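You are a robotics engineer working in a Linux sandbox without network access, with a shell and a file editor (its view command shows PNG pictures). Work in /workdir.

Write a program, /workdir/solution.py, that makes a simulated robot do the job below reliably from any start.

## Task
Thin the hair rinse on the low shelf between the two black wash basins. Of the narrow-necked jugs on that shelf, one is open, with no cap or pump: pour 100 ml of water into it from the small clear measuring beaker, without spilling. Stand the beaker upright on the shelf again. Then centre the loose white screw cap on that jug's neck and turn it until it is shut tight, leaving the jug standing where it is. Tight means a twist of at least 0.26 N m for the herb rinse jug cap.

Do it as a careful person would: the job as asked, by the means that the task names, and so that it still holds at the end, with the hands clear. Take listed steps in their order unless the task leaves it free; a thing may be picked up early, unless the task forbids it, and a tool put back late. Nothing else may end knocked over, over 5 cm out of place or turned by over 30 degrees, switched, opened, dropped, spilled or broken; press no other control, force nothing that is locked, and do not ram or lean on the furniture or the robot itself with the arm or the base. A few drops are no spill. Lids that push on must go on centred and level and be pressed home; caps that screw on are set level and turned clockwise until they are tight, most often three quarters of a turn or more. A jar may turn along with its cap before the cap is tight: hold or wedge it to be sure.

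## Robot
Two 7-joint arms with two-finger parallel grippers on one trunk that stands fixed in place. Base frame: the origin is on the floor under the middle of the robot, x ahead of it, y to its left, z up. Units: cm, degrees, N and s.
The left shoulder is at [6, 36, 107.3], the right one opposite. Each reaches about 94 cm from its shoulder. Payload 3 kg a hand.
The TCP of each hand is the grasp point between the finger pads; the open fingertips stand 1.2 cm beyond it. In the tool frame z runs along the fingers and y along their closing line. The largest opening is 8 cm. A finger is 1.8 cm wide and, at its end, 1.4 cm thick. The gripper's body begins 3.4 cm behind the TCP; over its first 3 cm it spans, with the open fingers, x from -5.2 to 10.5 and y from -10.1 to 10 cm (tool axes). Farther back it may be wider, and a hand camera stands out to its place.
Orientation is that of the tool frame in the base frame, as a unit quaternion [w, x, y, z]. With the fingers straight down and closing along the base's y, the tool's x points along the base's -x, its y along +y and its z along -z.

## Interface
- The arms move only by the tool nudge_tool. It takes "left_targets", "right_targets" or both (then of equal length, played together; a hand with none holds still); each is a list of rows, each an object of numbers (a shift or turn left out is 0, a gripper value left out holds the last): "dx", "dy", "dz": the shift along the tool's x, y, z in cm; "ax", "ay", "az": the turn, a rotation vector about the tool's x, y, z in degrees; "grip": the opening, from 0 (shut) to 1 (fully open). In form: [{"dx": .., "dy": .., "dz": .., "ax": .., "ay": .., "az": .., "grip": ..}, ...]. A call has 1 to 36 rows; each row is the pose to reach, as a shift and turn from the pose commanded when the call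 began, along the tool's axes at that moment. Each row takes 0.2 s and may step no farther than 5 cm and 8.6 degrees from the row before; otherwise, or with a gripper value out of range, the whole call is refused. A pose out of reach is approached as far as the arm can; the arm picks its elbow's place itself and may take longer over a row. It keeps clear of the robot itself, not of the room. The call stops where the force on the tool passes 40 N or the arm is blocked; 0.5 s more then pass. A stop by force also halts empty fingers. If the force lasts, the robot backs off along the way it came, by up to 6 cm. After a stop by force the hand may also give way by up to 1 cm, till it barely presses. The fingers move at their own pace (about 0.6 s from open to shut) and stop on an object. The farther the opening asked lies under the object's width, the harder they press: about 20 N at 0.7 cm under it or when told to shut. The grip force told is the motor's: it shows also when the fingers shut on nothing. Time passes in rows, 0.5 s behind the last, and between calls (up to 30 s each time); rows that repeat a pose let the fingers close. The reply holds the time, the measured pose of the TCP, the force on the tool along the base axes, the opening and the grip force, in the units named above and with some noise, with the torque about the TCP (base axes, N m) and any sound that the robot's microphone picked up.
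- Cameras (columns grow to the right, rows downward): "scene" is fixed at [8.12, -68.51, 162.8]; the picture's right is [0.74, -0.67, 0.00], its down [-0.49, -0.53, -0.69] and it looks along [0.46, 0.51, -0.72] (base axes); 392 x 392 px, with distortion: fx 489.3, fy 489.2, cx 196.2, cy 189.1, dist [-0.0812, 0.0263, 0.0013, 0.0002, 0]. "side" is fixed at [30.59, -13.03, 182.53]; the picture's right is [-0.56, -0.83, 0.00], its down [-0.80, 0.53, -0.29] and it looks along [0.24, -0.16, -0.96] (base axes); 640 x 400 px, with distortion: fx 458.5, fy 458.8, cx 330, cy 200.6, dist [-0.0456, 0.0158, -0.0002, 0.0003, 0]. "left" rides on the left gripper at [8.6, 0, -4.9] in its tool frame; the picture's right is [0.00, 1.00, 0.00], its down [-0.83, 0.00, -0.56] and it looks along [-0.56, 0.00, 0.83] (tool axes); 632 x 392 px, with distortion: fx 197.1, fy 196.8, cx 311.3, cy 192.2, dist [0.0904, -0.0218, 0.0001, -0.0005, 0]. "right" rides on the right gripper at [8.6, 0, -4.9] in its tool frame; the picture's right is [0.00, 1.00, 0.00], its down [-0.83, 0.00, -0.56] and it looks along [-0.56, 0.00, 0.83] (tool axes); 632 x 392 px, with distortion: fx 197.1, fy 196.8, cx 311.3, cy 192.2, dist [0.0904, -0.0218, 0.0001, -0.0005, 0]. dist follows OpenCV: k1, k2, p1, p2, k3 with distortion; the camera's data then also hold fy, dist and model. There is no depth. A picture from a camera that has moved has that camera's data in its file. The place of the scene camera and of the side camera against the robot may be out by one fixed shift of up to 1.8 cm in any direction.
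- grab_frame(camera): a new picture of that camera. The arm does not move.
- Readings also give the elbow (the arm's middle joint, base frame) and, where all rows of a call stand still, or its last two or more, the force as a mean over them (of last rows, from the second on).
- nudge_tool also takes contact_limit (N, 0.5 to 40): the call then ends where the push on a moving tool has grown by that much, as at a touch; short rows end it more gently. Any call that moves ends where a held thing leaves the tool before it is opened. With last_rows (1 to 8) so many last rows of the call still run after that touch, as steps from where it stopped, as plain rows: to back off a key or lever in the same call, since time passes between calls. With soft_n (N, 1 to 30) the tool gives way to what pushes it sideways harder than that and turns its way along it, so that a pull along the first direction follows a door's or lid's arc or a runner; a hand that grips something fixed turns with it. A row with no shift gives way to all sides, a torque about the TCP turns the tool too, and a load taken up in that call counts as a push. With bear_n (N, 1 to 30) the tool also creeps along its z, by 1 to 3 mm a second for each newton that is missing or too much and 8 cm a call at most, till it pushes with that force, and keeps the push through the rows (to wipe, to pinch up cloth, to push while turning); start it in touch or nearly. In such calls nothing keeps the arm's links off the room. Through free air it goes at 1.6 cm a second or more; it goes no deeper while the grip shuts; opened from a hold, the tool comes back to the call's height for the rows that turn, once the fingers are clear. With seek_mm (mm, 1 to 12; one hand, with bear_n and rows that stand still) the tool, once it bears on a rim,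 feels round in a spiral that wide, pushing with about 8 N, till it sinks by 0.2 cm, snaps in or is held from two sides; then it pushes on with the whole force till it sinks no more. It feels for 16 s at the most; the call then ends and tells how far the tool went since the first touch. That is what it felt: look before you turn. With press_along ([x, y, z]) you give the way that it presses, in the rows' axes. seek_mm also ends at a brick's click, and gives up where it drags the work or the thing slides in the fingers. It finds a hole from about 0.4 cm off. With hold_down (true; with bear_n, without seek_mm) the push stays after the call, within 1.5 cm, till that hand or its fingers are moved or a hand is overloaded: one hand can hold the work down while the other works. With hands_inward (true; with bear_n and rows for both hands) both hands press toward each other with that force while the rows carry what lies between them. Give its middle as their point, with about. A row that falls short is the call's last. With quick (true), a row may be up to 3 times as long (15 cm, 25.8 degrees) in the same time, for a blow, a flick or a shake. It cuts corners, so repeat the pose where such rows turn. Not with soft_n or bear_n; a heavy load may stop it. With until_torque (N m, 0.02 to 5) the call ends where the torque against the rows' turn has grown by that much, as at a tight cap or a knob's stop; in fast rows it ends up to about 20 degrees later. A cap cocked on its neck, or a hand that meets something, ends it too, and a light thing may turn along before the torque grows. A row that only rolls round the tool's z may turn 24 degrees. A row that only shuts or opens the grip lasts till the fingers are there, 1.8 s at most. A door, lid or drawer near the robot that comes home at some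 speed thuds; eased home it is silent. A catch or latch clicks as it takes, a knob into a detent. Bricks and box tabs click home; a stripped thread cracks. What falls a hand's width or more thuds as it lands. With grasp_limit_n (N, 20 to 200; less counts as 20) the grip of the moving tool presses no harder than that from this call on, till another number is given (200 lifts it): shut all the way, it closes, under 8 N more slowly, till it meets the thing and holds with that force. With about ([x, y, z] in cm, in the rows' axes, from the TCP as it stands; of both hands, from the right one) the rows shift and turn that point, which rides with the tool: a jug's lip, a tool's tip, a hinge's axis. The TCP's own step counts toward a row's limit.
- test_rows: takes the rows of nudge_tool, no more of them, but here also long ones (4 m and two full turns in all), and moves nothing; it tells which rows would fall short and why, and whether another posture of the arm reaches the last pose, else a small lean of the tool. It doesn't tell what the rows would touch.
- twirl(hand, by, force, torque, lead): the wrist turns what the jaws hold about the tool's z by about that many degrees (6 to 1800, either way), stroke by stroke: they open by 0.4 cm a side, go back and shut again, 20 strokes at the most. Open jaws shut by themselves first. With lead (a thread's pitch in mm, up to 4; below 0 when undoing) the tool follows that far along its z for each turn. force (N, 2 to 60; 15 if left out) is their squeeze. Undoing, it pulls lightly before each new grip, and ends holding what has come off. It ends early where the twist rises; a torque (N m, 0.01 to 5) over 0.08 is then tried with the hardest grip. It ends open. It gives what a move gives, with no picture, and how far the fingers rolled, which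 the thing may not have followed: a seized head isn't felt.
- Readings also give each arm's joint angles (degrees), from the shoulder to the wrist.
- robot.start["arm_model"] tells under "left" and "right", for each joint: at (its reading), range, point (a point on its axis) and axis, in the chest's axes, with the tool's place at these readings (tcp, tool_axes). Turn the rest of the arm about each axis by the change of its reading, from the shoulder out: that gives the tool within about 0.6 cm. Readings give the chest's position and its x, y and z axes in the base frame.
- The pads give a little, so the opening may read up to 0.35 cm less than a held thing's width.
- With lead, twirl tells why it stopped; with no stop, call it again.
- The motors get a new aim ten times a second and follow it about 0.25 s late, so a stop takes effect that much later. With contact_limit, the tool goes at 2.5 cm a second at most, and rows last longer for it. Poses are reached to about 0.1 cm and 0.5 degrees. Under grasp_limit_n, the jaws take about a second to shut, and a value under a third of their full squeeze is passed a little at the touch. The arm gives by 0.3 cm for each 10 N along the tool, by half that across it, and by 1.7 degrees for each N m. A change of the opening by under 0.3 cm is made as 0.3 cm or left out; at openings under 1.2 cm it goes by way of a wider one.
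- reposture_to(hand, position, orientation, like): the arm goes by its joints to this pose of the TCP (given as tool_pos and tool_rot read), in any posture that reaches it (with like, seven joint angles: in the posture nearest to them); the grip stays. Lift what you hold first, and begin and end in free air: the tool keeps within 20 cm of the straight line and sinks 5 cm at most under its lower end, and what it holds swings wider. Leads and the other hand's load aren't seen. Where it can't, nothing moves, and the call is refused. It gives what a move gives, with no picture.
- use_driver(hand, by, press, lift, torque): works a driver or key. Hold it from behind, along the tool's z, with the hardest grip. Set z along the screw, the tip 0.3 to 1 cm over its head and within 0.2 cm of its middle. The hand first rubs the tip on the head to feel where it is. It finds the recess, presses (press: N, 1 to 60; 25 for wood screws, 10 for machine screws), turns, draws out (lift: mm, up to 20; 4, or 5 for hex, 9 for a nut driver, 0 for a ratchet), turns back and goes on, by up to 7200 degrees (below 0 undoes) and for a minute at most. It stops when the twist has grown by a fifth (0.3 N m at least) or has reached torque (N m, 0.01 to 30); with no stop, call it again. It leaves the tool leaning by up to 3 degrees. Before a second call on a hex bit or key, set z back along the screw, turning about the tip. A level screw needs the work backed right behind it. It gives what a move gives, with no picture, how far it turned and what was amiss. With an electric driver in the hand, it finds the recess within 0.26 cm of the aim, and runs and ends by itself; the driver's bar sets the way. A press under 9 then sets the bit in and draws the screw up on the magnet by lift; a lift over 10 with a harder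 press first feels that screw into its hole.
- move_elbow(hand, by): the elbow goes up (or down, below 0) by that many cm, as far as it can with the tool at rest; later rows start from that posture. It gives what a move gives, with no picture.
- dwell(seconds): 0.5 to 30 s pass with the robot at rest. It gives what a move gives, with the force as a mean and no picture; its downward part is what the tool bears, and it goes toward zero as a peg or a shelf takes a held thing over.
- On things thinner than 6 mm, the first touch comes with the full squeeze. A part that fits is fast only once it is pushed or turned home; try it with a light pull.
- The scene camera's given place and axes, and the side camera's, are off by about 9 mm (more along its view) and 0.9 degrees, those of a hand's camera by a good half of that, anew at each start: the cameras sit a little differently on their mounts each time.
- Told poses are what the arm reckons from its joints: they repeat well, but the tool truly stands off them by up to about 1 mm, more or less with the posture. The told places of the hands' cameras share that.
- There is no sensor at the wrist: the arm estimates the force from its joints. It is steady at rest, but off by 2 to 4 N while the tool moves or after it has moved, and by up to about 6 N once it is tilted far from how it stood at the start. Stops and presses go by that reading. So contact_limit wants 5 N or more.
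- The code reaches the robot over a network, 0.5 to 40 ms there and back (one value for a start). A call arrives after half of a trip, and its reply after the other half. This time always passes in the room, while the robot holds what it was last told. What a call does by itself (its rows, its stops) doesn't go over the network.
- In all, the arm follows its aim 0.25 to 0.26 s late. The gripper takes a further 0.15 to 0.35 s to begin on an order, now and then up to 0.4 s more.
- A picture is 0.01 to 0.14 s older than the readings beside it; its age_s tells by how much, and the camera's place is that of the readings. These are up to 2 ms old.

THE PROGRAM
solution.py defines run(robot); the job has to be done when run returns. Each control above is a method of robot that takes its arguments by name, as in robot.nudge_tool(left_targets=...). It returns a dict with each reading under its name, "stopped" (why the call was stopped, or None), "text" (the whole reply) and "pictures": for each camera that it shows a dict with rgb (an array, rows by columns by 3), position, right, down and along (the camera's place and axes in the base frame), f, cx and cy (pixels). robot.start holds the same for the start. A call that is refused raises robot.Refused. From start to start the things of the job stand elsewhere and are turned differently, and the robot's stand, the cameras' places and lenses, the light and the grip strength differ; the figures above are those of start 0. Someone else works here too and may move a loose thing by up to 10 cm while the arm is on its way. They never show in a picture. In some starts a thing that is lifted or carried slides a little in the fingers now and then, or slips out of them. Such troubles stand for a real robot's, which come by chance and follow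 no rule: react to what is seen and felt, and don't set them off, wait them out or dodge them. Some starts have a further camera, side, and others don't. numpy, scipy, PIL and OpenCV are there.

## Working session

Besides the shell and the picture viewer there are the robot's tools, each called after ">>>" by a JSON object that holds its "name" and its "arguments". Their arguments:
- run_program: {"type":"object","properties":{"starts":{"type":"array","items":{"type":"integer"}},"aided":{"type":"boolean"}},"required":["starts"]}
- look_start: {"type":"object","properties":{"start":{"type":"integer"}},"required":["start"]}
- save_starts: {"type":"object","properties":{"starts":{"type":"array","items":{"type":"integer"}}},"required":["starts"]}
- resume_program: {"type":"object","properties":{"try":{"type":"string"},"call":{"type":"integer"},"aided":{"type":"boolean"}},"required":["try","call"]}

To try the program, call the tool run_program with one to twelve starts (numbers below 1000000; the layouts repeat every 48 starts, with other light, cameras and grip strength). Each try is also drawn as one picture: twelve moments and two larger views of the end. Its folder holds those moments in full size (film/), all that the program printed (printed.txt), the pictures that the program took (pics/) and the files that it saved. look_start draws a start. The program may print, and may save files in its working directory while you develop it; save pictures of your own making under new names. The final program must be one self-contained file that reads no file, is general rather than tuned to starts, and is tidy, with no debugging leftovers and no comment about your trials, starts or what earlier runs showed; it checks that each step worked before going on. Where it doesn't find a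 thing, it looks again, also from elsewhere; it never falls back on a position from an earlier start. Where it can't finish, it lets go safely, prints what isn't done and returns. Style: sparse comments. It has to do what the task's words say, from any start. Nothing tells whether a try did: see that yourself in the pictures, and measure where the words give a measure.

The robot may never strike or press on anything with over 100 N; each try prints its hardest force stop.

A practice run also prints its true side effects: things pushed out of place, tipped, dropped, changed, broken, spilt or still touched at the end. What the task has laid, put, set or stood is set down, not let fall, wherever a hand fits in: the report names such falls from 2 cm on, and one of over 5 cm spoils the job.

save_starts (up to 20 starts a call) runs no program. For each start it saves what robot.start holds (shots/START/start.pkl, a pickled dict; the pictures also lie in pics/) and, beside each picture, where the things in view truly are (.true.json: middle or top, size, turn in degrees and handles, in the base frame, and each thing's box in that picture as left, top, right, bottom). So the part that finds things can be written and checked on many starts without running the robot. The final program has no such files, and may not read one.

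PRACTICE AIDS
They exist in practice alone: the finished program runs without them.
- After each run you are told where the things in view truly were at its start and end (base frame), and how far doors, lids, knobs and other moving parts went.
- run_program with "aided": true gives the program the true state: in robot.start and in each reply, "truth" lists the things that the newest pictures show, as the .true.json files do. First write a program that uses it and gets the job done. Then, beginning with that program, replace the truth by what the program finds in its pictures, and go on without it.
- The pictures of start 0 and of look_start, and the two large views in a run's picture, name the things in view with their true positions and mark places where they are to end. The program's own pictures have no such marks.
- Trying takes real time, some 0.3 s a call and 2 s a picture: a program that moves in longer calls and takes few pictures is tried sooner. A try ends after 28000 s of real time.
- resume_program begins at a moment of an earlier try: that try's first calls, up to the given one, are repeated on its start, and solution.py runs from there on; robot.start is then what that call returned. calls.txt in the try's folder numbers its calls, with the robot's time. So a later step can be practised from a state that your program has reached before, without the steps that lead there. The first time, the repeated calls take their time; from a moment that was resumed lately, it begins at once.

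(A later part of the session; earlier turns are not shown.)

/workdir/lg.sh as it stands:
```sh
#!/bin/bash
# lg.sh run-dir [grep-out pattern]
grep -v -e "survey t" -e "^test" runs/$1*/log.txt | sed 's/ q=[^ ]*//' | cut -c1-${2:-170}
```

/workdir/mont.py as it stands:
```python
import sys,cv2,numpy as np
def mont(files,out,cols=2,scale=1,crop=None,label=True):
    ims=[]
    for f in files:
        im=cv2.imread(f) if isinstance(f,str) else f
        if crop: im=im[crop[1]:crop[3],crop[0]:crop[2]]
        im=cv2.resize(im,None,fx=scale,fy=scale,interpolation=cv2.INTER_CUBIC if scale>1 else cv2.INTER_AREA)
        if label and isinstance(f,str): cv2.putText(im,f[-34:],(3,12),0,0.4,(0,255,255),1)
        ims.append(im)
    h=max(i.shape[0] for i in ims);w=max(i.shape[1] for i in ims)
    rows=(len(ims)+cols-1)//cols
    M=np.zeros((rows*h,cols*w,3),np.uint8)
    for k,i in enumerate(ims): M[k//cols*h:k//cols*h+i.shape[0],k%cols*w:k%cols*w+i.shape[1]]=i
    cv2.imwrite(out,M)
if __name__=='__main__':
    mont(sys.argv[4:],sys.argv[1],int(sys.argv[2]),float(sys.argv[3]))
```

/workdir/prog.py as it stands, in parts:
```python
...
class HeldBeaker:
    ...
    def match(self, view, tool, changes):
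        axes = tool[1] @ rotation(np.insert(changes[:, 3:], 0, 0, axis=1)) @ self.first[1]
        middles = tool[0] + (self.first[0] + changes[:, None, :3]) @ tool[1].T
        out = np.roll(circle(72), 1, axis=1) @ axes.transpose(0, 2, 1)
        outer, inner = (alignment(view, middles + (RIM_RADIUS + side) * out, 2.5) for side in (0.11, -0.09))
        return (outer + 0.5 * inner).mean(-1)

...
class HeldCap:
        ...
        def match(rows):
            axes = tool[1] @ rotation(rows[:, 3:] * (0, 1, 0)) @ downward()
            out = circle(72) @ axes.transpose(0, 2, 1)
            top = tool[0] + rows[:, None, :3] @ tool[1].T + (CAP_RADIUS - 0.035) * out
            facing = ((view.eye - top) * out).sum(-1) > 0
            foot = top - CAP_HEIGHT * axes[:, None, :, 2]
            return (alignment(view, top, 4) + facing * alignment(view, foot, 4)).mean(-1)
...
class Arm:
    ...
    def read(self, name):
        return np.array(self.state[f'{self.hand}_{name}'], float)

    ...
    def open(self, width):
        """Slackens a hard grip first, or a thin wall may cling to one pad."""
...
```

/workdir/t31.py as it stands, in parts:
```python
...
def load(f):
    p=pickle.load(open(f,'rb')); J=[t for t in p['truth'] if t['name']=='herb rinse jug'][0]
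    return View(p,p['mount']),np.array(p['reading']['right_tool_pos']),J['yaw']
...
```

>>> {"name": "run_program", "arguments": {"starts": [114,115,95], "aided": true}}

```text
start 114: the program ran to its end; ended at 122 s after 95 calls; force stops 0; side effects: developer beaker tipped; spilled 31 ml or g; developer beaker was dropped, not set down; something was spilt; picture: runs/053_start114/film.png
truly, at the start (base frame, cm): measuring beaker middle [59.5, -20.2, 70.5], turned -126.0 degrees; herb rinse jug middle [72.4, -30.8, 78.9], turned -94.0 degrees; shampoo shelf top [68.0, -27.0, 65.5], turned -90.0 degrees; shampoo pump middle [75.2, -6.2, 100.0], slid to -0.0 (shut 0.0, open 1.8); yellow scrub sponge middle [80.5, -27.8, 124.8]; left bowl tap knob middle [72.5, 12.2, 93.0], turned to 0.0 degrees (shut 0.0, open 90.0); detangler jug cap middle [72.5, -18.8, 91.7], turned -98.0 degrees
truly, at the end (base frame, cm): measuring beaker middle [52.4, -8.5, 3.0], turned 101.0 degrees; herb rinse jug middle [72.4, -30.8, 78.9], turned -94.0 degrees; shampoo shelf top [68.0, -27.0, 65.5], turned -90.0 degrees; blue shampoo jug cap middle [72.5, -42.4, 91.7], turned -94.0 degrees; detangler jug cap middle [72.5, -18.8, 91.7], turned -98.0 degrees; frosted mixing jar middle [58.8, -46.5, 76.5], turned -90.0 degrees; blue shampoo jug middle [72.4, -42.5, 78.9], turned -94.0 degrees; detangler jug middle [72.4, -18.9, 78.9], turned -98.0 degrees; herb rinse jug cap middle [58.0, -29.0, 66.4], turned -90.0 degrees; shampoo pump middle [75.2, -6.2, 100.0], slid to -0.0 (shut 0.0, open 1.8); yellow scrub sponge middle [80.5, -27.8, 124.8]
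truly, parts that move: shampoo pump slides from 0 (shut) to 18 (open) mm: -0 at the start, -0 to -0 on the way, -0 at the end; left bowl tap knob turns from 0 (shut) to 90 (open) degrees: 0 at the start, 0 to 0 on the way, 0 at the end
Stopped: the standing beaker was not found.
Not done: pour the water, stand the beaker on the shelf, screw the cap on.

start 115: the program ran to its end; ended at 211 s after 146 calls; force stops 0; side effects: none; picture: runs/053_start115/film.png
truly, at the start (base frame, cm): measuring beaker middle [60.3, -16.7, 70.5], turned -34.0 degrees; herb rinse jug middle [72.4, -30.8, 78.9], turned -94.0 degrees; shampoo shelf top [68.0, -27.0, 65.5], turned -90.0 degrees; shampoo pump middle [75.2, -6.2, 100.0], slid to -0.0 (shut 0.0, open 1.8); yellow scrub sponge middle [80.5, -27.8, 124.8]; blue shampoo jug cap middle [72.5, -42.4, 91.7], turned -94.0 degrees; left bowl tap knob middle [72.5, 12.2, 93.0], turned to 0.0 degrees (shut 0.0, open 90.0); detangler jug cap middle [72.5, -18.8, 91.7], turned -98.0 degrees; frosted mixing jar middle [58.8, -46.5, 76.5], turned -90.0 degrees
truly, at the end (base frame, cm): measuring beaker middle [58.4, -12.7, 70.5], turned -26.0 degrees; herb rinse jug middle [72.7, -30.7, 78.9], turned -99.0 degrees; shampoo shelf top [68.0, -27.0, 65.5], turned -90.0 degrees; herb rinse jug cap middle [72.8, -30.7, 91.7], turned 66.0 degrees; detangler jug cap middle [72.5, -18.8, 91.7], turned -98.0 degrees; blue shampoo jug cap middle [72.5, -42.4, 91.7], turned -94.0 degrees; shampoo pump middle [75.2, -6.2, 100.0], slid to -0.0 (shut 0.0, open 1.8); detangler jug middle [72.4, -18.9, 78.9], turned -98.0 degrees; blue shampoo jug middle [72.4, -42.5, 78.9], turned -94.0 degrees; frosted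 mixing jar middle [58.8, -46.5, 76.5], turned -90.0 degrees; yellow scrub sponge middle [80.5, -27.8, 124.8]; shampoo pump jug middle [76.8, -4.9, 81.1], turned -52.0 degrees; drain hair strainer middle [57.3, -3.7, 67.2], turned -90.0 degrees
truly, parts that move: shampoo pump slides from 0 (shut) to 18 (open) mm: -0 at the start, -0 to -0 on the way, -0 at the end; left bowl tap knob turns from 0 (shut) to 90 (open) degrees: 0 at the start, 0 to 0 on the way, 0 at the end
Poured 94 ml.
The cap is tight.

start 95: the program ran to its end; ended at 212 s after 146 calls; force stops 0; side effects: none; picture: runs/053_start95/film.png
truly, at the start (base frame, cm): measuring beaker middle [58.1, -18.7, 70.5], turned -162.0 degrees; herb rinse jug middle [71.0, -30.8, 78.9], turned -94.0 degrees; shampoo shelf top [68.0, -27.0, 65.5], turned -90.0 degrees; shampoo pump middle [73.8, -6.2, 100.0], slid to -0.0 (shut 0.0, open 1.8); yellow scrub sponge middle [80.5, -27.8, 124.8]; left bowl tap knob middle [72.5, 12.2, 93.0], turned to 0.0 degrees (shut 0.0, open 90.0); detangler jug cap middle [71.1, -18.8, 91.7], turned -98.0 degrees
truly, at the end (base frame, cm): measuring beaker middle [56.6, -12.6, 70.5], turned -149.0 degrees; herb rinse jug middle [71.2, -30.6, 78.9], turned -99.0 degrees; shampoo shelf top [68.0, -27.0, 65.5], turned -90.0 degrees; herb rinse jug cap middle [71.3, -30.5, 91.7], turned 38.0 degrees; detangler jug cap middle [71.1, -18.8, 91.7], turned -98.0 degrees; blue shampoo jug cap middle [71.1, -42.4, 91.7], turned -94.0 degrees; shampoo pump middle [73.8, -6.2, 100.0], slid to -0.0 (shut 0.0, open 1.8); detangler jug middle [71.0, -18.9, 78.9], turned -98.0 degrees; blue shampoo jug middle [71.0, -42.5, 78.9], turned -94.0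 degrees; frosted mixing jar middle [57.4, -46.5, 76.5], turned -90.0 degrees; yellow scrub sponge middle [80.5, -27.8, 124.8]; shampoo pump jug middle [75.4, -4.9, 81.1], turned -52.0 degrees; drain hair strainer middle [55.9, -3.7, 67.2], turned -90.0 degrees
truly, parts that move: shampoo pump slides from 0 (shut) to 18 (open) mm: -0 at the start, -0 to -0 on the way, -0 at the end; left bowl tap knob turns from 0 (shut) to 90 (open) degrees: 0 at the start, 0 to 0 on the way, 0 at the end
Poured 102 ml.
The cap is tight.
```

```bash
cd /workdir && ./lg.sh 053_start114 200; echo; sed -n 10,60p runs/053_start114/nudges.txt | cut -c1-330
```

```text
row [71.50,-30.50,92.20] 0.90
mount [0.04,0.20,0.11,-0.30,-0.10,0.23]
neck [72.49,-30.76,92.18,-3.75] 0.78
jar [-13.52,-15.64,-4.80]
beaker [59.49,-20.27,75.33] 0.79 0.41
cap [57.99,-29.09,67.18] 0.87
  [9 take_beaker t=47.7 w=7.99 g=0.0 B[59.5,-20.2,70.5]/-126/0 J[72.4,-30.8,78.9]/-94/0 C[58.0,-29.0,66.4]/-90/0
beaker [59.52,-20.28,75.33] 0.82 0.42
plan (0, 3.0, 0.35) -10 1.40
  [10 take_beaker t=51.0 w=7.99 g=0.1 B[59.5,-20.2,70.5]/-126/0 J[72.4,-30.8,78.9]/-94/0 C[58.0,-29.0,66.4]/-90/0
beaker [59.53,-20.24,75.33] 0.76 0.83
  [11 take_beaker t=54.9 w=7.99 g=0.0 B[59.5,-20.2,70.5]/-126/0 J[72.4,-30.8,78.9]/-94/0 C[58.0,-29.0,66.4]/-90/0
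rims [0.01,0.00,-0.01,0.83] [-0.01,0.02,0.08,0.84]
level 5.93 0.66 137.82 138.37 137.82
  [12 take_beaker t=57.7 w=6.32 g=34.5 B[59.5,-20.2,70.5]/-126/0 J[72.4,-30.8,78.9]/-94/0 C[58.0,-29.0,66.4]/-90/0
  [13 add_water t=60.4 w=6.32 g=34.5 B[59.5,-20.2,72.5]/-126/0 J[72.4,-30.8,78.9]/-94/0 C[58.0,-29.0,66.4]/-90/0
track [0.00,0.00] 1.13
  [14 pour t=66.8 w=6.18 g=30.3 B[62.3,-27.3,94.5]/-148/29 J[72.4,-30.8,78.9]/-94/0 C[58.0,-29.0,66.4]/-90/0
track [0.00,0.16] 0.90
neck check [0.03,0.03,0.00,0.56] 0.55
  [15 pour t=70.1 w=6.18 g=29.7 B[67.7,-26.8,94.0]/-145/44 J[72.4,-30.8,78.9]/-94/0 C[58.0,-29.0,66.4]/-90/0
track [0.00,0.16] 0.89
neck check [0.01,0.02,0.00,-1.35] 0.50
  [16 pour t=73.0 w=6.18 g=29.5 B[67.6,-26.8,93.3]/-143/49 J[72.4,-30.8,78.9]/-94/0 C[58.0,-29.0,66.4]/-90/0
track [0.00,0.16] 0.83
swept 48.58 77.25 None
  [17 pour t=80.4 w=6.16 g=28.7 B[67.9,-27.0,95.3]/-134/77 J[72.4,-30.8,78.9]/-94/0 C[58.0,-29.0,66.4]/-90/0
track [0.00,0.16] 0.71
  [18 stand_beaker t=87.7 w=6.13 g=28.4 B[57.5,-23.3,90.5]/-140/12 J[72.4,-30.8,78.9]/-94/0 C[58.0,-29.0,66.4]/-90/0
track [0.00,0.16] 0.74
place 2.57 [-14.50,18.00,-16.85] 0
  [19 stand_beaker t=94.2 w=6.13 g=28.9 B[58.0,-12.8,73.0]/-110/0 J[72.4,-30.8,78.9]/-94/0 C[58.0,-29.0,66.4]/-90/0
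track [0.06,0.08] 1.07
  MOVE stand_beaker add_water [1.82,0.18] ["stopped in row 13 (right hand): the force on the tool changed by as much as was asked; the commanded pose now lies on the row's line, as far along as the to
down by [-0.00,-0.04,0.02]
  [20 stand_beaker t=99.5 w=6.13 g=28.3 B[58.0,-12.8,70.5]/-110/0 J[72.4,-30.8,78.9]/-94/0 C[58.0,-29.0,66.4]/-90/0
  [21 stand_beaker t=104.1 w=7.99 g=0.0 B[55.3,-12.0,70.8]/-121/1 J[72.4,-30.8,78.9]/-94/0 C[58.0,-29.0,66.4]/-90/0
  [22 stand_beaker t=107.6 w=7.99 g=0.0 B[52.4,-8.1,3.0]/109/87 J[72.4,-30.8,78.9]/-94/0 C[58.0,-29.0,66.4]/-90/0
beaker [55.25,-32.65,75.33] 0.58 0.16
  [23 stand_beaker t=111.1 w=7.99 g=0.2 B[52.4,-8.5,3.0]/101/87 J[72.4,-30.8,78.9]/-94/0 C[58.0,-29.0,66.4]/-90/0
beaker [58.94,-41.24,75.33] 0.38 0.10
  [24 stand_beaker t=113.3 w=7.99 g=0.0 B[52.4,-8.5,3.0]/101/87 J[72.4,-30.8,78.9]/-94/0 C[58.0,-29.0,66.4]/-90/0
beaker [56.57,-7.11,75.33] 0.52 0.06
  [25 stand_beaker t=116.0 w=7.99 g=0.0 B[52.4,-8.5,3.0]/101/87 J[72.4,-30.8,78.9]/-94/0 C[58.0,-29.0,66.4]/-90/0
beaker [56.55,-51.97,75.33] 0.43 0.13
  [26 stand_beaker t=118.2 w=7.99 g=0.0 B[52.4,-8.5,3.0]/101/87 J[72.4,-30.8,78.9]/-94/0 C[58.0,-29.0,66.4]/-90/0
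beaker [61.98,-21.36,75.33] 0.42 0.08
  [27 withdraw t=122.0 w=7.99 g=0.1 B[52.4,-8.5,3.0]/101/87 J[72.4,-30.8,78.9]/-94/0 C[58.0,-29.0,66.4]/-90/0

31.0 follow<_dev_follow n=7 grip=None p=[65.8, -30.7, 99.16] w=7.99 g=0.2 F=[1.9, 2.4, 1.5] M=[-0.53, 0.12, -0.02] []
42.3 follow<_dev_follow n=5 grip=None p=[58.43, -30.77, 106.16] w=7.99 g=0.0 F=[1.3, 3.0, -1.1] M=[-0.58, 0.11, -0.03] []
45.9 follow<_dev_follow n=1 grip=None p=[52.52, -23.81, 98.18] w=7.99 g=0.1 F=[0.8, 2.2, 2.9] M=[-0.25, 0.11, -0.28] []
46.6 follow<_dev_follow n=1 grip=None p=[52.47, -23.75, 98.25] w=7.99 g=0.1 F=[-0.1, 2.4, 2.5] M=[-0.35, 0.0, -0.2] []
50.0 follow<_dev_follow n=8 grip=None p=[54.24, -19.31, 79.25] w=7.99 g=0.1 F=[0.7, 2.2, 4.0] M=[-0.33, 0.29, -0.17] []
53.9 follow<_dev_follow n=11 grip=None p=[59.33, -20.2, 72.36] w=7.99 g=0.2 F=[0.1, 0.3, 4.0] M=[-0.52, 0.28, -0.04] []
56.7 shut<grasp n=3 grip=0.0 p=[59.28, -20.18, 72.31] w=6.32 g=34.9 F=[0.1, 0.7, 4.4] M=[-0.56, 0.29, -0.13] []
59.4 follow<_dev_follow n=5 grip=None p=[59.28, -20.19, 74.34] w=6.32 g=35.2 F=[1.7, 1.5, 1.0] M=[-0.28, 0.06, -0.28] []
65.8 follow<_dev_follow n=24 grip=None p=[62.69, -27.63, 96.25] w=6.18 g=30.1 F=[0.3, 2.0, 0.5] M=[-0.36, -0.02, -0.24] []
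69.1 follow<_dev_follow n=8 grip=None p=[68.42, -27.35, 95.49] w=6.18 g=30.0 F=[-0.1, 2.5, 0.8] M=[-0.35, 0.03, -0.1] []
72.0 follow<_dev_follow n=6 grip=None p=[68.46, -27.46, 94.68] w=6.18 g=30.4 F=[-1.1, 3.3, 0.1] M=[-0.52, 0.0, -0.03] []
79.4 pour<add_water n=29 grip=None p=[69.18, -28.04, 96.07] w=6.16 g=29.1 F=[0.2, 2.0, -0.6] M=[-0.59, -0.04, -0.09] []
84.0 follow<_dev_follow n=15 grip=None p=[68.46, -27.43, 94.48] w=6.13 g=28.2 F=[0.6, 2.8, 2.1] M=[-0.5, 0.11, -0.16] []
86.7 follow<_dev_follow n=11 grip=None p=[57.53, -23.33, 92.33] w=6.13 g=28.1 F=[0.8, 2.0, 2.7] M=[-0.26, 0.19, -0.2] []
93.2 follow<_dev_follow n=16 grip=None p=[57.65, -12.81, 74.73] w=6.13 g=28.4 F=[1.0, 2.2, 2.8] M=[-0.36, 0.25, -0.21] []
95.4 follow<_dev_follow n=3 grip=None p=[57.66, -12.78, 73.53] w=6.13 g=28.1 F=[0.8, 2.3, 4.4] M=[-0.41, 0.37, -0.24] []
98.5 follow<_dev_follow n=24 grip=None p=[57.64, -12.85, 72.27] w=6.13 g=28.0 F=[0.4, 4.0, 4.3] M=[-0.33, 0.29, -0.46] ["stopped in row 13 (right hand): the force on the tool changed by as much as was asked; the commanded pose now lies on the row's line, as far along as the tool got"]
100.7 shut<open n=3 grip=0.0 p=[57.62, -12.83, 72.28] w=6.13 g=20.8 F=[0.3, 4.0, 4.9] M=[-0.27, 0.34, -0.37] []
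102.0 open<release n=3 grip=1.0 p=[57.62, -12.84, 72.28] w=7.99 g=0.0 F=[0.8, 3.0, 4.4] M=[-0.34, 0.29, -0.39] []
103.1 follow<_dev_follow n=3 grip=None p=[55.45, -12.81, 72.61] w=7.99 g=0.1 F=[1.3, 1.7, 2.9] M=[-0.35, 0.15, -0.18] []
106.6 follow<_dev_follow n=10 grip=None p=[52.6, -12.86, 79.22] w=7.99 g=0.1 F=[1.8, 2.2, 2.7] M=[-0.45, 0.19, -0.25] []
110.1 follow<_dev_follow n=9 grip=None p=[52.57, -23.65, 98.21] w=7.99 g=0.1 F=[1.0, 3.9, 1.7] M=[-0.54, 0.05, -0.22] []
112.3 follow<_dev_follow n=3 grip=None p=[52.55, -17.71, 98.2] w=7.99 g=0.1 F=[-0.2, 1.8, 1.9] M=[-0.33, 0.06, -0.02] []
115.0 follow<_dev_follow n=5 grip=None p=[52.48, -29.8, 98.15] w=7.99 g=0.0 F=[1.7, 3.1, 3.3] M=[-0.37, 0.25, -0.22] []
117.2 follow<_dev_follow n=3 grip=None p=[52.47, -34.79, 98.19] w=7.99 g=0.1 F=[2.3, 2.6, 2.4] M=[-0.43, 0.16, -0.35] []
119.5 open<release n=3 grip=1.0 p=[52.46, -34.74, 98.18] w=7.99 g=0.1 F=[2.3, 2.4, 2.4] M=[-0.42, 0.17, -0.33] []
121.0 follow<_dev_follow n=5 grip=None p=[51.44, -33.7, 102.18] w=7.99 g=0.0 F=[0.4, 3.6, 0.5] M=[-0.47, 0.05, -0.3] []
```

View /workdir/runs/053_start114/film.png

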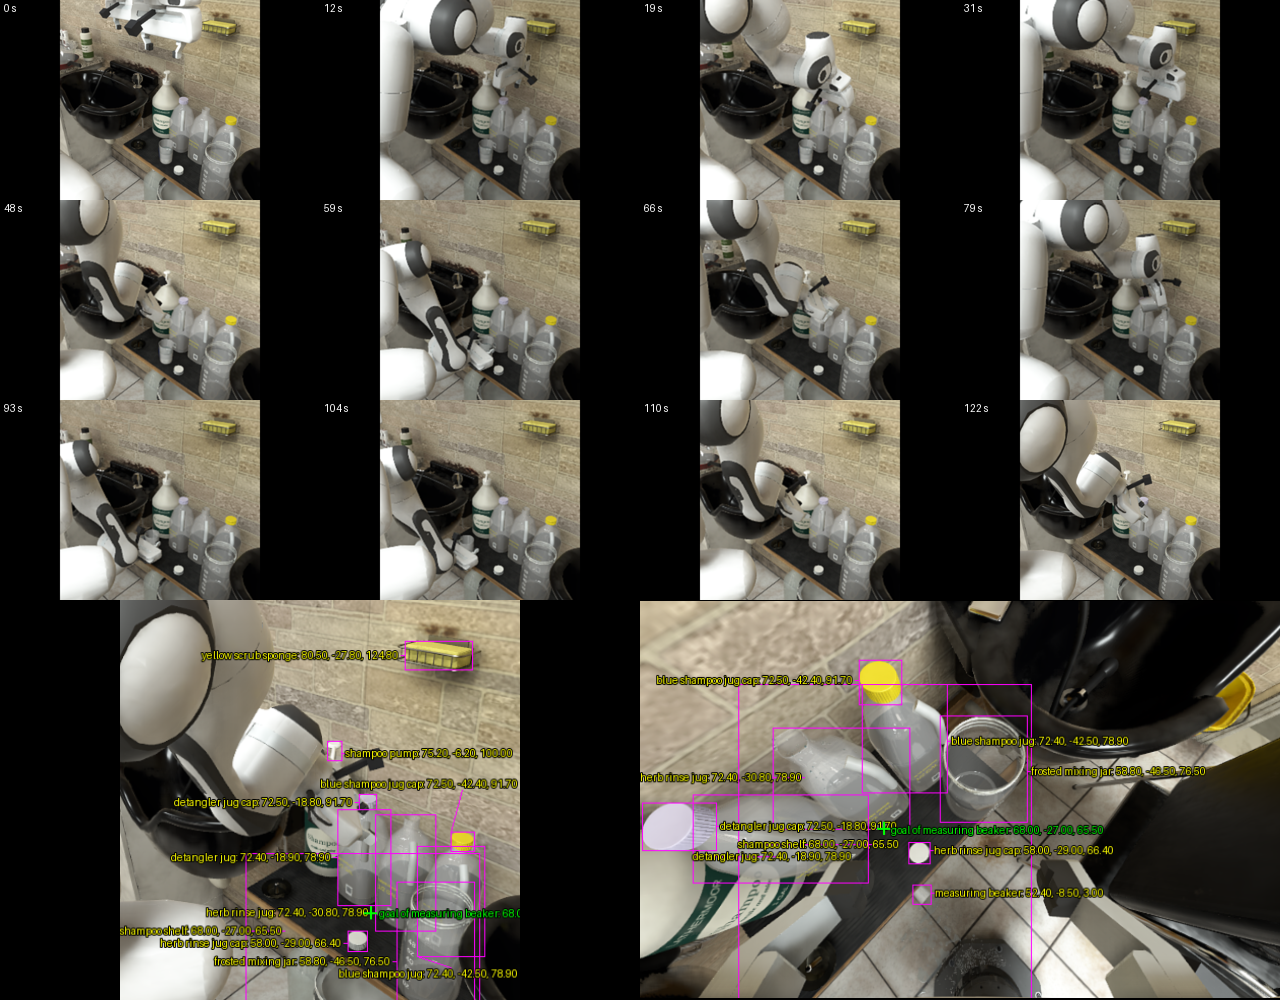

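```bash
cd /workdir && cat > t40.py <<'E'
import glob,re,sys
import numpy as np
for d in sorted(glob.glob('runs/0*'),key=lambda d:(d[:8],int(d.split('start')[1]) if 'start' in d else 0)):
    try: L=open(d+'/log.txt').read().split('\n')
    except Exception: continue
    rows=[]
    for l in L:
        m=re.match(r'\s+\[(\d+) (\w+) t=([\d.]+) w=([\d.]+) g=([\d.]+).*?B\[([-\d.]+),([-\d.]+),([-\d.]+)\]/([-\d]+)/(\w+)',l)
        if m: rows.append((m[2],float(m[4]),float(m[5]),np.array([float(m[i]) for i in (6,7,8)]),int(m[9]),m[10]))
    out=[];hold=[]
    for i,r in enumerate(rows):
        if 5.5<r[1]<7 and r[2]>5: hold.append(r)
        elif hold:
            nxt=rows[i:i+2]
            mv=max(np.linalg.norm(n[3][:2]-hold[-1][3][:2]) for n in nxt)
            out.append('w %s g %.0f-%.0f mv %.1f%s'%(' '.join('%.2f'%h[1] for h in hold),hold[0][2],hold[-1][2],mv,' <<<<' if mv>0.5 else '')); hold=[]
    if out: print(d[5:],' | '.join(out))
E
python t40.py | cut -c1-200 > t40.txt; wc -l t40.txt; tail -125 t40.txt
```

```text
58 t40.txt
016_start0 w 6.44 6.44 6.44 6.42 6.42 6.42 6.41 6.40 6.40 6.33 6.32 g 20-17 mv 1.3 <<<<
016_start1 w 6.35 6.35 6.35 6.35 6.35 6.35 6.33 6.33 6.33 6.33 g 18-18 mv 0.2
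016_start8 w 6.45 6.45 6.45 6.45 6.45 6.44 6.43 6.41 6.36 6.36 g 19-19 mv 0.4
017_start6 w 6.33 6.33 6.33 6.33 6.33 6.33 6.31 6.30 6.28 6.24 6.24 g 18-18 mv 0.2
017_start10 w 6.46 6.46 6.46 6.46 6.46 6.46 6.43 6.43 6.43 6.43 6.40 g 20-18 mv 0.1
017_start24 w 6.17 6.17 6.17 6.17 6.17 6.17 6.16 6.16 6.16 6.12 g 18-20 mv 0.1
019_start15 w 6.39 6.39 6.39 6.39 6.39 6.38 6.38 6.36 6.36 6.14 6.14 g 38-37 mv 1.1 <<<<
020_start0 w 6.44 6.44 6.31 6.31 6.31 6.31 6.31 6.28 6.27 6.21 6.14 g 20-18 mv 1.5 <<<< | w 6.41 6.41 6.41 6.41 g 20-20 mv 0.1
020_start2 w 6.43 6.43 6.43 6.43 6.43 6.40 6.40 6.40 6.40 6.37 6.37 g 33-32 mv 0.2
020_start3 w 6.36 6.36 6.36 6.36 6.36 6.36 6.36 6.33 6.33 6.33 g 21-20 mv 0.1
020_start5 w 6.31 6.31 6.31 6.31 6.31 6.31 6.31 6.29 6.29 6.29 g 37-36 mv 0.1
020_start7 w 6.38 6.38 6.38 6.38 6.38 6.38 6.37 6.35 6.35 6.35 g 30-28 mv 1.4 <<<<
020_start8 w 6.41 6.41 6.36 6.36 6.36 6.35 6.30 6.28 6.17 6.17 g 38-39 mv 2.3 <<<< | w 6.37 6.37 6.37 6.34 6.34 6.34 6.34 6.34 6.33 6.33 g 38-38 mv 1.2 <<<< | w 6.39 6.39 6.40 6.40 6.40 6.40 6.40 6.40
020_start9 w 6.35 6.35 6.35 6.35 6.35 6.35 6.35 6.31 6.31 6.31 6.31 g 32-31 mv 0.1
020_start11 w 6.43 6.43 6.43 6.43 6.43 6.43 6.41 6.38 6.38 6.38 g 28-27 mv 1.3 <<<<
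020_start12 w 6.17 6.29 6.29 6.29 6.29 6.27 6.27 6.25 6.25 6.25 g 44-44 mv 0.1 | w 6.14 6.14 6.14 6.14 6.14 6.14 6.14 6.12 6.12 6.12 6.12 g 44-43 mv 0.2 | w 6.14 6.14 6.14 6.14 6.14 6.14 6.14 6.14 6.1
020_start13 w 6.44 6.44 6.42 6.42 6.42 6.42 6.41 6.40 6.31 6.31 g 33-28 mv 1.6 <<<<
021_start14 w 6.37 6.37 6.37 6.37 6.37 6.37 6.37 6.34 6.34 6.34 6.34 6.34 6.34 6.30 6.30 6.30 g 44-41 mv 0.0
021_start16 w 6.38 6.38 6.38 6.38 6.38 6.38 6.38 6.38 6.37 6.37 6.36 6.35 6.35 6.35 6.35 6.35 g 41-40 mv 0.1
021_start17 w 6.17 6.17 6.17 6.17 6.17 6.17 6.17 6.17 6.14 6.14 6.14 6.14 6.14 6.14 6.14 6.14 g 41-41 mv 0.1 | w 6.11 6.11 6.11 6.11 6.11 6.11 6.11 6.11 6.11 6.11 6.11 6.11 6.11 6.11 6.11 6.11 g 42-42
021_start18 w 6.33 6.33 6.16 6.16 6.16 6.16 6.16 6.16 6.16 6.12 6.12 6.12 6.12 6.12 6.09 6.09 g 31-29 mv 0.2
021_start19 w 6.20 6.20 6.20 6.20 6.20 6.20 6.20 6.20 6.17 6.17 6.17 6.17 6.17 6.17 6.17 6.14 6.14 g 26-26 mv 0.1
021_start20 w 6.18 6.18 g 26-26 mv 1.7 <<<< | w 6.37 6.37 6.37 6.33 6.33 6.33 6.33 6.33 6.32 6.31 6.31 6.30 6.30 6.22 6.16 6.16 g 26-26 mv 0.1
021_start21 w 6.43 6.43 6.43 6.43 6.43 6.43 6.43 6.43 6.43 6.43 6.43 6.40 6.40 6.40 6.40 6.40 6.40 g 20-20 mv 0.1
021_start22 w 6.43 6.43 6.43 6.43 6.43 6.43 6.43 6.43 6.43 6.43 6.43 6.40 6.40 6.40 6.40 6.37 6.37 g 31-30 mv 0.1
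021_start23 w 6.40 6.40 6.40 6.40 6.40 6.40 6.40 6.40 6.39 6.38 6.38 6.38 6.36 6.36 6.36 6.36 g 24-23 mv 1.3 <<<<
021_start25 w 6.16 6.16 6.16 6.16 6.16 6.16 6.16 6.16 6.16 6.16 6.16 6.12 6.12 6.12 6.12 6.12 g 36-35 mv 0.0
043_start84 w 6.17 6.17 6.17 6.17 6.17 6.17 6.17 6.17 6.16 6.16 g 28-28 mv 0.0
045_start95 w 6.31 6.31 6.17 6.17 6.17 6.17 6.17 6.17 6.17 6.14 6.14 6.12 6.12 6.12 6.12 6.12 g 42-40 mv 0.1
045_start96 w 6.44 6.44 6.44 6.44 6.44 6.44 6.44 6.44 6.44 6.44 6.40 6.40 6.40 6.40 6.40 6.40 g 25-24 mv 0.0
045_start99 w 6.37 6.37 6.37 6.37 6.37 6.37 6.37 6.37 6.37 6.37 6.35 6.35 6.35 6.16 6.13 6.13 g 23-22 mv 0.1
050_start13 w 6.44 6.44 6.44 6.42 6.42 6.40 6.40 6.40 6.40 g 33-32 mv 0.5 | w 6.34 6.34 g 34-33 mv 1.0 <<<< | w 6.32 6.32 6.16 6.16 6.16 6.15 6.14 6.14 6.14 g 33-26 mv 0.2
050_start17 w 6.17 6.17 6.17 6.17 6.17 6.14 6.14 6.14 6.14 g 42-40 mv 0.0
050_start23 w 6.42 6.42 6.42 6.42 6.42 6.38 6.38 6.38 6.38 g 24-23 mv 0.7 <<<<
050_start79 w 6.44 6.44 6.40 6.40 6.40 6.38 6.32 6.32 6.32 g 22-20 mv 0.1 | w 6.22 6.22 6.32 6.32 6.32 6.32 6.32 6.32 6.32 g 22-22 mv 0.1
050_start87 w 6.40 6.40 6.40 6.40 6.40 6.36 6.36 6.36 6.36 g 28-27 mv 0.1
050_start90 w 6.42 6.67 6.67 6.67 6.67 6.60 6.58 6.58 6.58 g 41-37 mv 1.4 <<<<
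050_start94 w 6.23 6.23 6.23 6.23 6.23 6.20 6.20 6.20 6.20 g 27-26 mv 0.0
050_start95 w 6.31 6.31 6.31 6.31 6.14 6.12 6.12 6.12 6.12 g 42-41 mv 0.0
050_start96 w 6.44 6.44 6.44 6.44 6.44 6.40 6.40 6.40 6.40 g 26-24 mv 1.3 <<<<
050_start97 w 6.32 6.32 6.32 6.32 6.32 6.31 6.31 6.31 6.31 g 42-41 mv 0.0
050_start98 w 6.44 6.44 6.44 6.44 6.44 6.38 6.38 6.38 6.38 g 22-21 mv 0.1
050_start99 w 6.37 6.37 6.37 6.37 6.37 6.35 6.35 6.35 6.35 g 23-22 mv 0.0
051_start122 w 6.34 6.40 6.40 6.40 6.40 6.37 6.37 6.37 6.37 g 39-37 mv 0.3 | w 6.14 6.14 6.14 6.14 6.14 6.14 6.14 6.14 6.14 g 39-38 mv 0.0
051_start123 w 6.32 6.32 6.32 6.32 6.32 6.29 6.29 6.29 6.29 g 37-37 mv 0.0
051_start124 w 6.41 6.41 6.41 6.41 6.41 6.37 6.36 6.36 6.36 g 44-42 mv 0.0
051_start125 w 6.35 6.35 6.35 6.29 6.29 6.20 6.17 6.20 6.17 g 25-21 mv 0.0
051_start126 w 6.43 6.43 6.69 6.69 6.69 6.61 6.61 6.46 6.45 g 22-21 mv 1.6 <<<<
051_start127 w 6.44 6.44 6.44 6.44 6.44 6.40 6.33 6.33 6.33 g 29-26 mv 0.1
051_start128 w 6.38 6.38 6.38 6.38 6.38 6.35 6.35 6.35 6.35 g 36-35 mv 0.1
051_start129 w 6.44 6.44 6.44 6.44 6.44 6.40 6.40 6.40 6.40 g 23-22 mv 0.1
051_start130 w 6.21 6.37 g 36-35 mv 0.6 <<<< | w 6.34 6.34 6.21 6.21 6.21 6.18 6.18 6.08 6.08 g 36-35 mv 0.1
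051_start131 w 6.34 6.34 6.34 6.34 6.34 6.31 6.31 6.31 6.31 g 22-21 mv 0.0
051_start132 w 6.17 6.17 6.17 6.17 6.17 6.14 6.14 6.14 6.14 g 26-25 mv 0.0
051_start133 w 6.43 6.43 6.43 6.43 6.43 6.38 6.38 6.38 6.38 g 23-22 mv 0.8 <<<<
053_start95 w 6.31 6.31 6.31 6.31 6.31 6.29 6.22 6.22 6.22 g 42-38 mv 0.0
053_start114 w 6.32 6.32 6.18 6.18 6.18 6.16 6.13 6.13 6.13 g 34-28 mv 7.3 <<<<
053_start115 w 6.19 6.12 6.09 6.09 6.09 6.05 6.05 6.05 6.05 g 28-24 mv 0.2
```

```bash
cd /workdir && python - <<'E'
import pickle,glob,cv2,numpy as np
from mont import mont
ims=[]
for n in (12,14,18,19,20,21):
    f=glob.glob(f'runs/053_start114/v{n:02d}_*.pkl')[0]
    im=pickle.load(open(f,'rb'))['rgb'][60:330,150:480,::-1].copy()
    im=cv2.resize(im,None,fx=1.5,fy=1.5,interpolation=cv2.INTER_CUBIC); cv2.putText(im,f[-22:],(3,14),0,.5,(0,255,255),1); ims.append(im)
mont(ims,'v/a.png',3)
E
```

```text
(no output)
```

View /workdir/v/a.png

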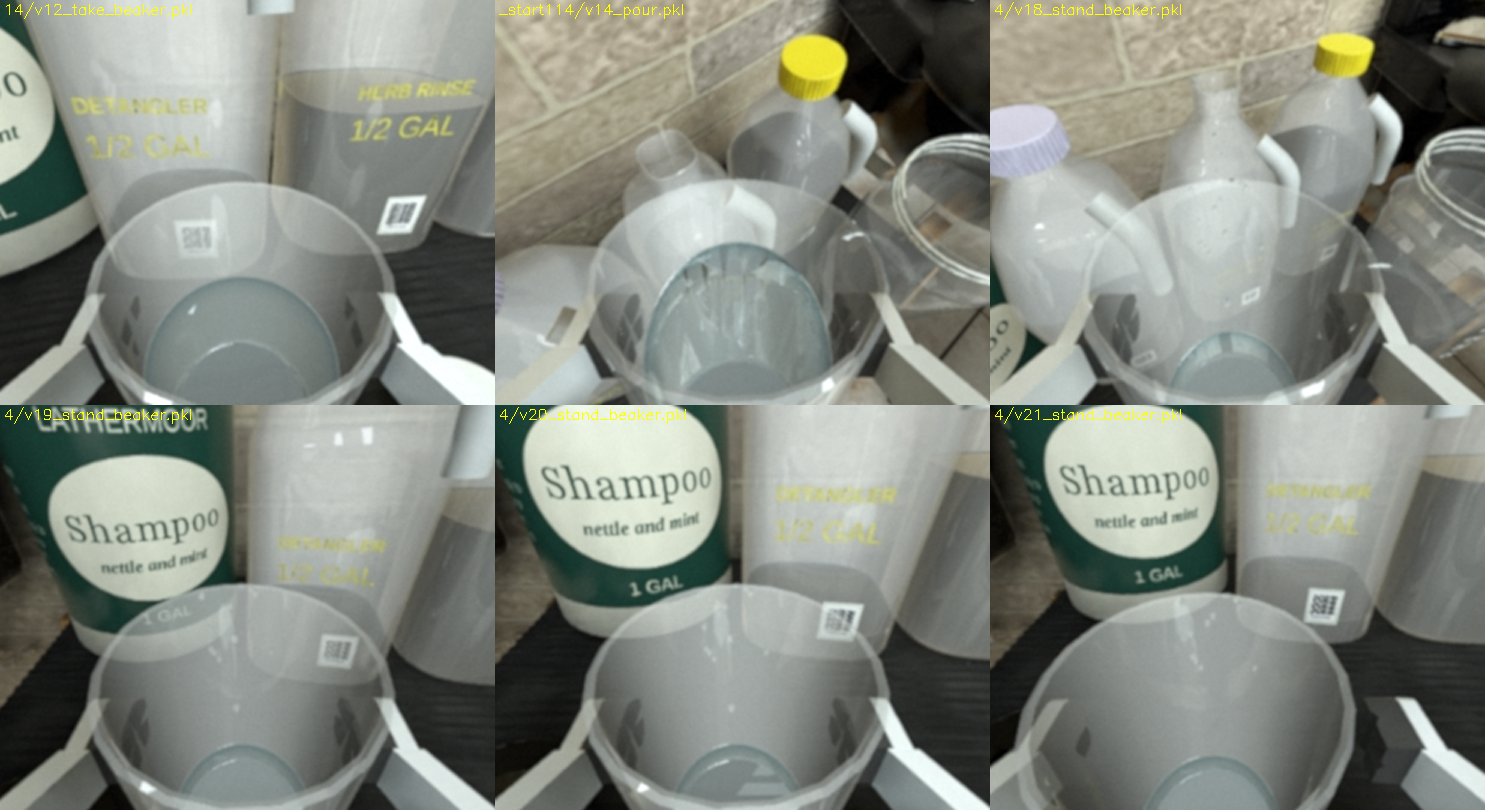

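```bash
cd /workdir && for r in 050_start23 050_start90 050_start96 051_start126 051_start133 053_start115; do echo == $r; grep -E "stand_beaker t|^place|^down by|^track" runs/$r/log.txt | tail -9 | sed 's/ q=[^ ]*//; s/ J\[.*//' | cut -c1-150; grep -A4 -B1 "shut<open\|open<release" runs/$r/nudges.txt | head -6 | cut -c1-150; done; cat runs/053_start114/calls.txt | sed -n 64,82p; grep -n "def stand_beaker" -A26 src/d_job.py
```

```text
== 050_start23
  [18 stand_beaker t=87.7 w=6.38 g=22.7 B[61.2,-23.1,90.6]/102/12
track [0.00,-0.08] 0.71
place 2.54 [-14.50,18.00,-16.85] 0
  [19 stand_beaker t=94.2 w=6.38 g=22.6 B[61.7,-12.6,72.9]/132/0
track [-0.06,0.00] 1.05
down by [0.11,0.03,-0.06]
  [20 stand_beaker t=99.8 w=6.38 g=23.0 B[61.5,-12.6,70.5]/133/0
  [21 stand_beaker t=103.5 w=7.98 g=0.0 B[61.3,-11.9,70.5]/128/0
  [22 stand_beaker t=107.2 w=7.98 g=0.0 B[61.3,-11.9,70.5]/128/0
98.8 follow<_dev_follow n=24 grip=None p=[61.27, -12.57, 72.5] w=6.38 g=22.9 F=[-0.7, 1.1, 1.1] M=[-0.55, 0.16, 0.3] ["stopped in row 14 (right hand):
101.4 open<release n=3 grip=1.0 p=[61.14, -12.64, 72.5] w=7.98 g=0.0 F=[-0.4, 1.9, 1.8] M=[-0.55, 0.19, 0.23] []
102.5 follow<_dev_follow n=3 grip=None p=[58.96, -12.63, 72.82] w=7.98 g=0.1 F=[0.2, 1.1, 0.7] M=[-0.3, 0.05, -0.02] []
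106.1 follow<_dev_follow n=10 grip=None p=[56.21, -12.59, 79.55] w=7.98 g=0.0 F=[-0.3, 1.2, 0.8] M=[-0.5, 0.02, -0.04] []
109.8 follow<_dev_follow n=9 grip=None p=[55.88, -23.63, 98.22] w=7.98 g=0.1 F=[-1.8, 0.7, 0.9] M=[-0.27, 0.1, 0.26] []
113.5 follow<_dev_follow n=1 grip=None p=[61.89, -30.61, 106.37] w=7.98 g=0.1 F=[-0.7, 0.7, -1.4] M=[-0.09, -0.14, -0.14] []
== 050_start90
  [18 stand_beaker t=89.3 w=6.58 g=37.5 B[57.5,-23.3,90.6]/56/12
track [-1.80,0.08] 0.86
place 2.55 [-14.50,18.00,-16.85] 0
  [19 stand_beaker t=95.7 w=6.58 g=37.2 B[57.9,-12.8,73.1]/85/2
track [-1.92,0.08] 1.09
down by [0.07,-0.06,-0.08]
  [20 stand_beaker t=101.2 w=6.58 g=37.1 B[57.9,-12.9,70.6]/85/2
  [21 stand_beaker t=105.8 w=8.0 g=0.1 B[56.9,-13.8,70.6]/69/3
  [22 stand_beaker t=109.3 w=7.99 g=0.0 B[57.0,-14.0,70.5]/68/0
100.1 follow<_dev_follow n=24 grip=None p=[57.64, -12.73, 74.23] w=6.58 g=37.0 F=[-2.6, 0.8, 1.3] M=[0.27, 0.29, 0.21] ["stopped in row 14 (right hand
102.3 shut<open n=3 grip=0.0 p=[57.57, -12.71, 74.22] w=6.59 g=21.1 F=[-3.5, 0.9, 0.6] M=[0.37, 0.32, 0.2] []
103.6 open<release n=3 grip=1.0 p=[57.58, -12.7, 74.24] w=8.0 g=0.5 F=[-3.7, -0.4, 1.3] M=[0.38, 0.25, 0.24] []
104.8 follow<_dev_follow n=3 grip=None p=[55.38, -12.72, 74.5] w=7.99 g=0.3 F=[-1.2, -1.3, -0.6] M=[0.36, 0.07, 0.3] []
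108.3 follow<_dev_follow n=10 grip=None p=[52.52, -12.65, 81.2] w=7.99 g=0.0 F=[0.6, -0.7, -2.2] M=[0.39, -0.01, 0.12] []
111.9 follow<_dev_follow n=9 grip=None p=[52.51, -23.72, 98.28] w=7.99 g=0.1 F=[-1.9, 1.6, -1.8] M=[0.12, -0.21, 0.1] []
== 050_start96
  [18 stand_beaker t=88.0 w=6.4 g=23.9 B[51.9,-23.2,90.4]/173/11
track [0.00,0.00] 0.89
place 2.58 [-14.50,18.00,-16.85] 0
  [19 stand_beaker t=94.5 w=6.4 g=23.9 B[52.3,-12.6,73.1]/-158/1
track [0.00,0.00] 1.18
down by [0.04,0.01,-0.01]
  [20 stand_beaker t=99.9 w=6.4 g=23.9 B[52.3,-12.7,70.5]/-158/0
  [21 stand_beaker t=103.4 w=8.01 g=0.0 B[51.4,-13.6,70.5]/-175/0
  [22 stand_beaker t=107.0 w=8.01 g=0.1 B[51.3,-13.6,70.5]/-179/0
98.9 follow<_dev_follow n=23 grip=None p=[51.89, -12.63, 72.49] w=6.4 g=23.9 F=[-1.0, 0.5, -1.0] M=[0.61, 0.18, 0.16] ["stopped in row 13 (right hand)
101.3 open<release n=3 grip=1.0 p=[51.89, -12.64, 72.49] w=8.01 g=0.1 F=[-0.9, 0.6, -1.6] M=[0.63, 0.2, 0.17] []
102.4 follow<_dev_follow n=3 grip=None p=[49.63, -12.66, 72.85] w=8.01 g=0.0 F=[2.7, 1.5, -0.2] M=[0.86, 0.47, 0.17] []
106.0 follow<_dev_follow n=10 grip=None p=[46.84, -12.6, 79.41] w=8.01 g=0.0 F=[0.3, 1.8, -1.7] M=[0.66, 0.31, 0.03] []
109.6 follow<_dev_follow n=9 grip=None p=[46.66, -23.64, 98.34] w=8.01 g=0.0 F=[0.6, 1.7, -2.5] M=[0.4, 0.11, -0.19] []
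113.2 follow<_dev_follow n=1 grip=None p=[52.74, -30.65, 106.35] w=8.01 g=0.1 F=[-2.3, 0.6, -0.2] M=[-0.05, -0.29, -0.01] []
== 051_start126
  [18 stand_beaker t=88.7 w=6.61 g=20.4 B[57.7,-23.1,90.4]/-2/11
track [-2.34,0.24] 1.02
place 2.75 [-14.50,18.00,-16.85] 0
  [19 stand_beaker t=95.5 w=6.46 g=22.1 B[58.2,-12.6,73.1]/33/1
track [-2.40,0.56] 1.07
down by [0.02,0.09,-0.02]
  [20 stand_beaker t=101.0 w=6.45 g=21.4 B[57.9,-12.5,70.5]/33/1
  [21 stand_beaker t=104.4 w=7.96 g=0.3 B[56.8,-11.6,70.6]/41/2
  [22 stand_beaker t=108.0 w=7.95 g=0.0 B[56.8,-11.4,70.5]/43/0
100.0 follow<_dev_follow n=24 grip=None p=[57.08, -12.61, 74.78] w=6.45 g=21.2 F=[0.9, -3.9, -0.3] M=[-0.34, -0.08, 0.36] ["stopped in row 14 (right h
102.3 open<release n=3 grip=1.0 p=[57.07, -12.61, 74.78] w=7.96 g=0.4 F=[0.8, -3.4, -0.7] M=[-0.29, -0.05, 0.36] []
103.4 follow<_dev_follow n=3 grip=None p=[54.82, -12.68, 75.13] w=7.96 g=0.0 F=[1.0, -4.0, 0.9] M=[-0.11, 0.12, 0.36] []
107.0 follow<_dev_follow n=10 grip=None p=[52.1, -12.57, 81.74] w=7.95 g=0.1 F=[1.4, -3.5, -0.5] M=[0.05, 0.05, 0.18] []
110.4 follow<_dev_follow n=8 grip=None p=[52.62, -23.76, 98.19] w=7.95 g=0.0 F=[1.4, -3.2, -0.2] M=[0.17, 0.12, 0.25] []
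114.1 follow<_dev_follow n=1 grip=None p=[58.4, -30.72, 106.11] w=7.95 g=0.1 F=[0.0, -1.3, 0.0] M=[0.15, 0.02, 0.09] []
== 051_start133
  [18 stand_beaker t=90.3 w=6.38 g=21.8 B[52.7,-22.2,90.5]/136/11
track [0.00,-0.08] 0.91
place 2.79 [-14.50,17.00,-16.85] 0
  [19 stand_beaker t=96.1 w=6.38 g=21.5 B[53.1,-12.6,72.9]/166/0
track [0.06,-0.08] 1.16
down by [0.04,0.04,0.07]
  [20 stand_beaker t=101.5 w=6.38 g=22.1 B[53.1,-12.5,70.5]/166/0
  [21 stand_beaker t=105.2 w=7.99 g=0.0 B[53.2,-13.3,70.5]/159/0
  [22 stand_beaker t=108.8 w=7.99 g=0.0 B[53.2,-13.3,70.5]/159/0
100.4 follow<_dev_follow n=24 grip=None p=[52.77, -12.56, 72.39] w=6.38 g=21.9 F=[-0.2, -2.9, -0.5] M=[-0.13, 0.02, 0.42] ["stopped in row 13 (right h
103.0 open<release n=3 grip=1.0 p=[52.77, -12.56, 72.39] w=7.99 g=0.6 F=[0.1, -3.0, -0.4] M=[-0.13, 0.03, 0.42] []
104.2 follow<_dev_follow n=3 grip=None p=[50.56, -12.62, 72.66] w=7.99 g=0.1 F=[0.2, -1.9, 0.1] M=[-0.06, 0.15, 0.22] []
107.8 follow<_dev_follow n=10 grip=None p=[47.74, -12.62, 79.36] w=7.99 g=0.1 F=[0.6, -0.6, 0.9] M=[-0.13, 0.16, 0.15] []
111.6 follow<_dev_follow n=9 grip=None p=[47.35, -22.55, 98.31] w=7.99 g=0.0 F=[-0.4, -2.1, -0.1] M=[0.02, 0.08, 0.16] []
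115.2 follow<_dev_follow n=1 grip=None p=[53.55, -29.69, 106.26] w=7.99 g=0.0 F=[-0.4, -1.9, 0.3] M=[0.07, -0.07, 0.1] []
== 053_start115
  [18 stand_beaker t=89.2 w=6.05 g=24.7 B[57.7,-23.4,90.4]/-66/10
track [0.72,0.00] 0.66
place 2.36 [-14.50,18.00,-16.85] 10
  [19 stand_beaker t=95.8 w=6.05 g=24.9 B[58.1,-12.7,73.0]/-26/3
track [0.78,0.00] 0.95
down by [0.05,0.02,0.17]
  [20 stand_beaker t=100.7 w=6.05 g=24.4 B[58.2,-12.7,70.6]/-26/2
  [21 stand_beaker t=104.5 w=7.94 g=0.1 B[58.4,-12.7,70.5]/-26/0
  [22 stand_beaker t=108.1 w=7.94 g=0.1 B[58.4,-12.7,70.5]/-26/0
99.7 follow<_dev_follow n=23 grip=None p=[57.9, -12.7, 71.76] w=6.05 g=25.0 F=[-0.9, -0.3, 3.6] M=[-0.3, 0.28, 0.07] ["stopped in row 10 (right hand):
102.3 open<release n=3 grip=1.0 p=[57.89, -12.7, 71.75] w=7.94 g=0.0 F=[-1.0, -0.1, 3.4] M=[-0.29, 0.27, 0.08] []
103.4 follow<_dev_follow n=3 grip=None p=[55.7, -13.1, 72.06] w=7.94 g=0.0 F=[-1.0, 0.2, 2.5] M=[-0.23, 0.18, -0.11] []
107.1 follow<_dev_follow n=10 grip=None p=[52.98, -13.48, 78.77] w=7.94 g=0.1 F=[-0.7, 0.5, 2.6] M=[-0.26, 0.21, -0.01] []
110.8 follow<_dev_follow n=9 grip=None p=[52.5, -23.76, 98.13] w=7.94 g=0.1 F=[2.2, 1.3, -1.7] M=[-0.27, -0.08, -0.3] []
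114.5 follow<_dev_follow n=1 grip=None p=[58.49, -30.71, 106.17] w=7.94 g=0.1 F=[-0.9, 1.0, -0.6] M=[-0.22, 0.01, -0.11] []
64 89.5 s test_rows
65 93.2 s nudge_tool
66 94.2 s dwell
67 94.2 s grab_frame
68 95.4 s nudge_tool
69 98.5 s nudge_tool
70 99.5 s dwell
71 99.5 s grab_frame
72 100.7 s nudge_tool
73 102.0 s nudge_tool
74 103.1 s nudge_tool
75 104.1 s dwell
76 104.1 s grab_frame
77 106.6 s nudge_tool
78 107.6 s dwell
79 107.6 s grab_frame
80 110.1 s nudge_tool
81 111.1 s dwell
82 111.1 s grab_frame
281:    def stand_beaker(self):
282-        """Sets the beaker down, and returns the water in it."""
283-        self.check_held()
284-        rim, heading = self.plan_beaker_place()
285-        self.arm.move(self.holding(rim + (-1.5, 0, 7), heading), self.holding(rim + 2.5 * UP, heading), step=1.5, turn=4.0)
286-        self.check_held()
287-        self.arm.try_move(self.holding(rim + 1.2 * UP, heading), step=0.5, turn=2.0)
288-        self.arm.try_move(self.holding(rim - 1.8 * UP, heading), step=0.13, contact_limit=7)
289-        note('down by', self.arm.pose[0] - self.holding(rim, heading)[0])  # DEV
290-        self.look()  # DEV
291-        self.release()
292-        self.beaker, views = rim, []
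293-        for pose in self.leaving(self.arm.pose, heading):
294-            self.arm.try_move(pose, step=0.8, turn=3.0)
295-            views.append(self.look())
296-        if not self.see_beaker(views[1:]):
297-            self.search('standing beaker', self.see_beaker, self.side_lookouts())
298-        return self.measure(views)
299-
300-    def add_water(self):
301-        self.arm.move((self.row + (-14, 0, 14), downward()))
302-        self.arm.reposture(self.side_lookouts()[0], SIDE_POSTURE)
303-        for _ in range(6):
304-            water = self.take_beaker()
305-            if not self.pours:
306-                full = water
307-            if full - water >= ENOUGH:
```

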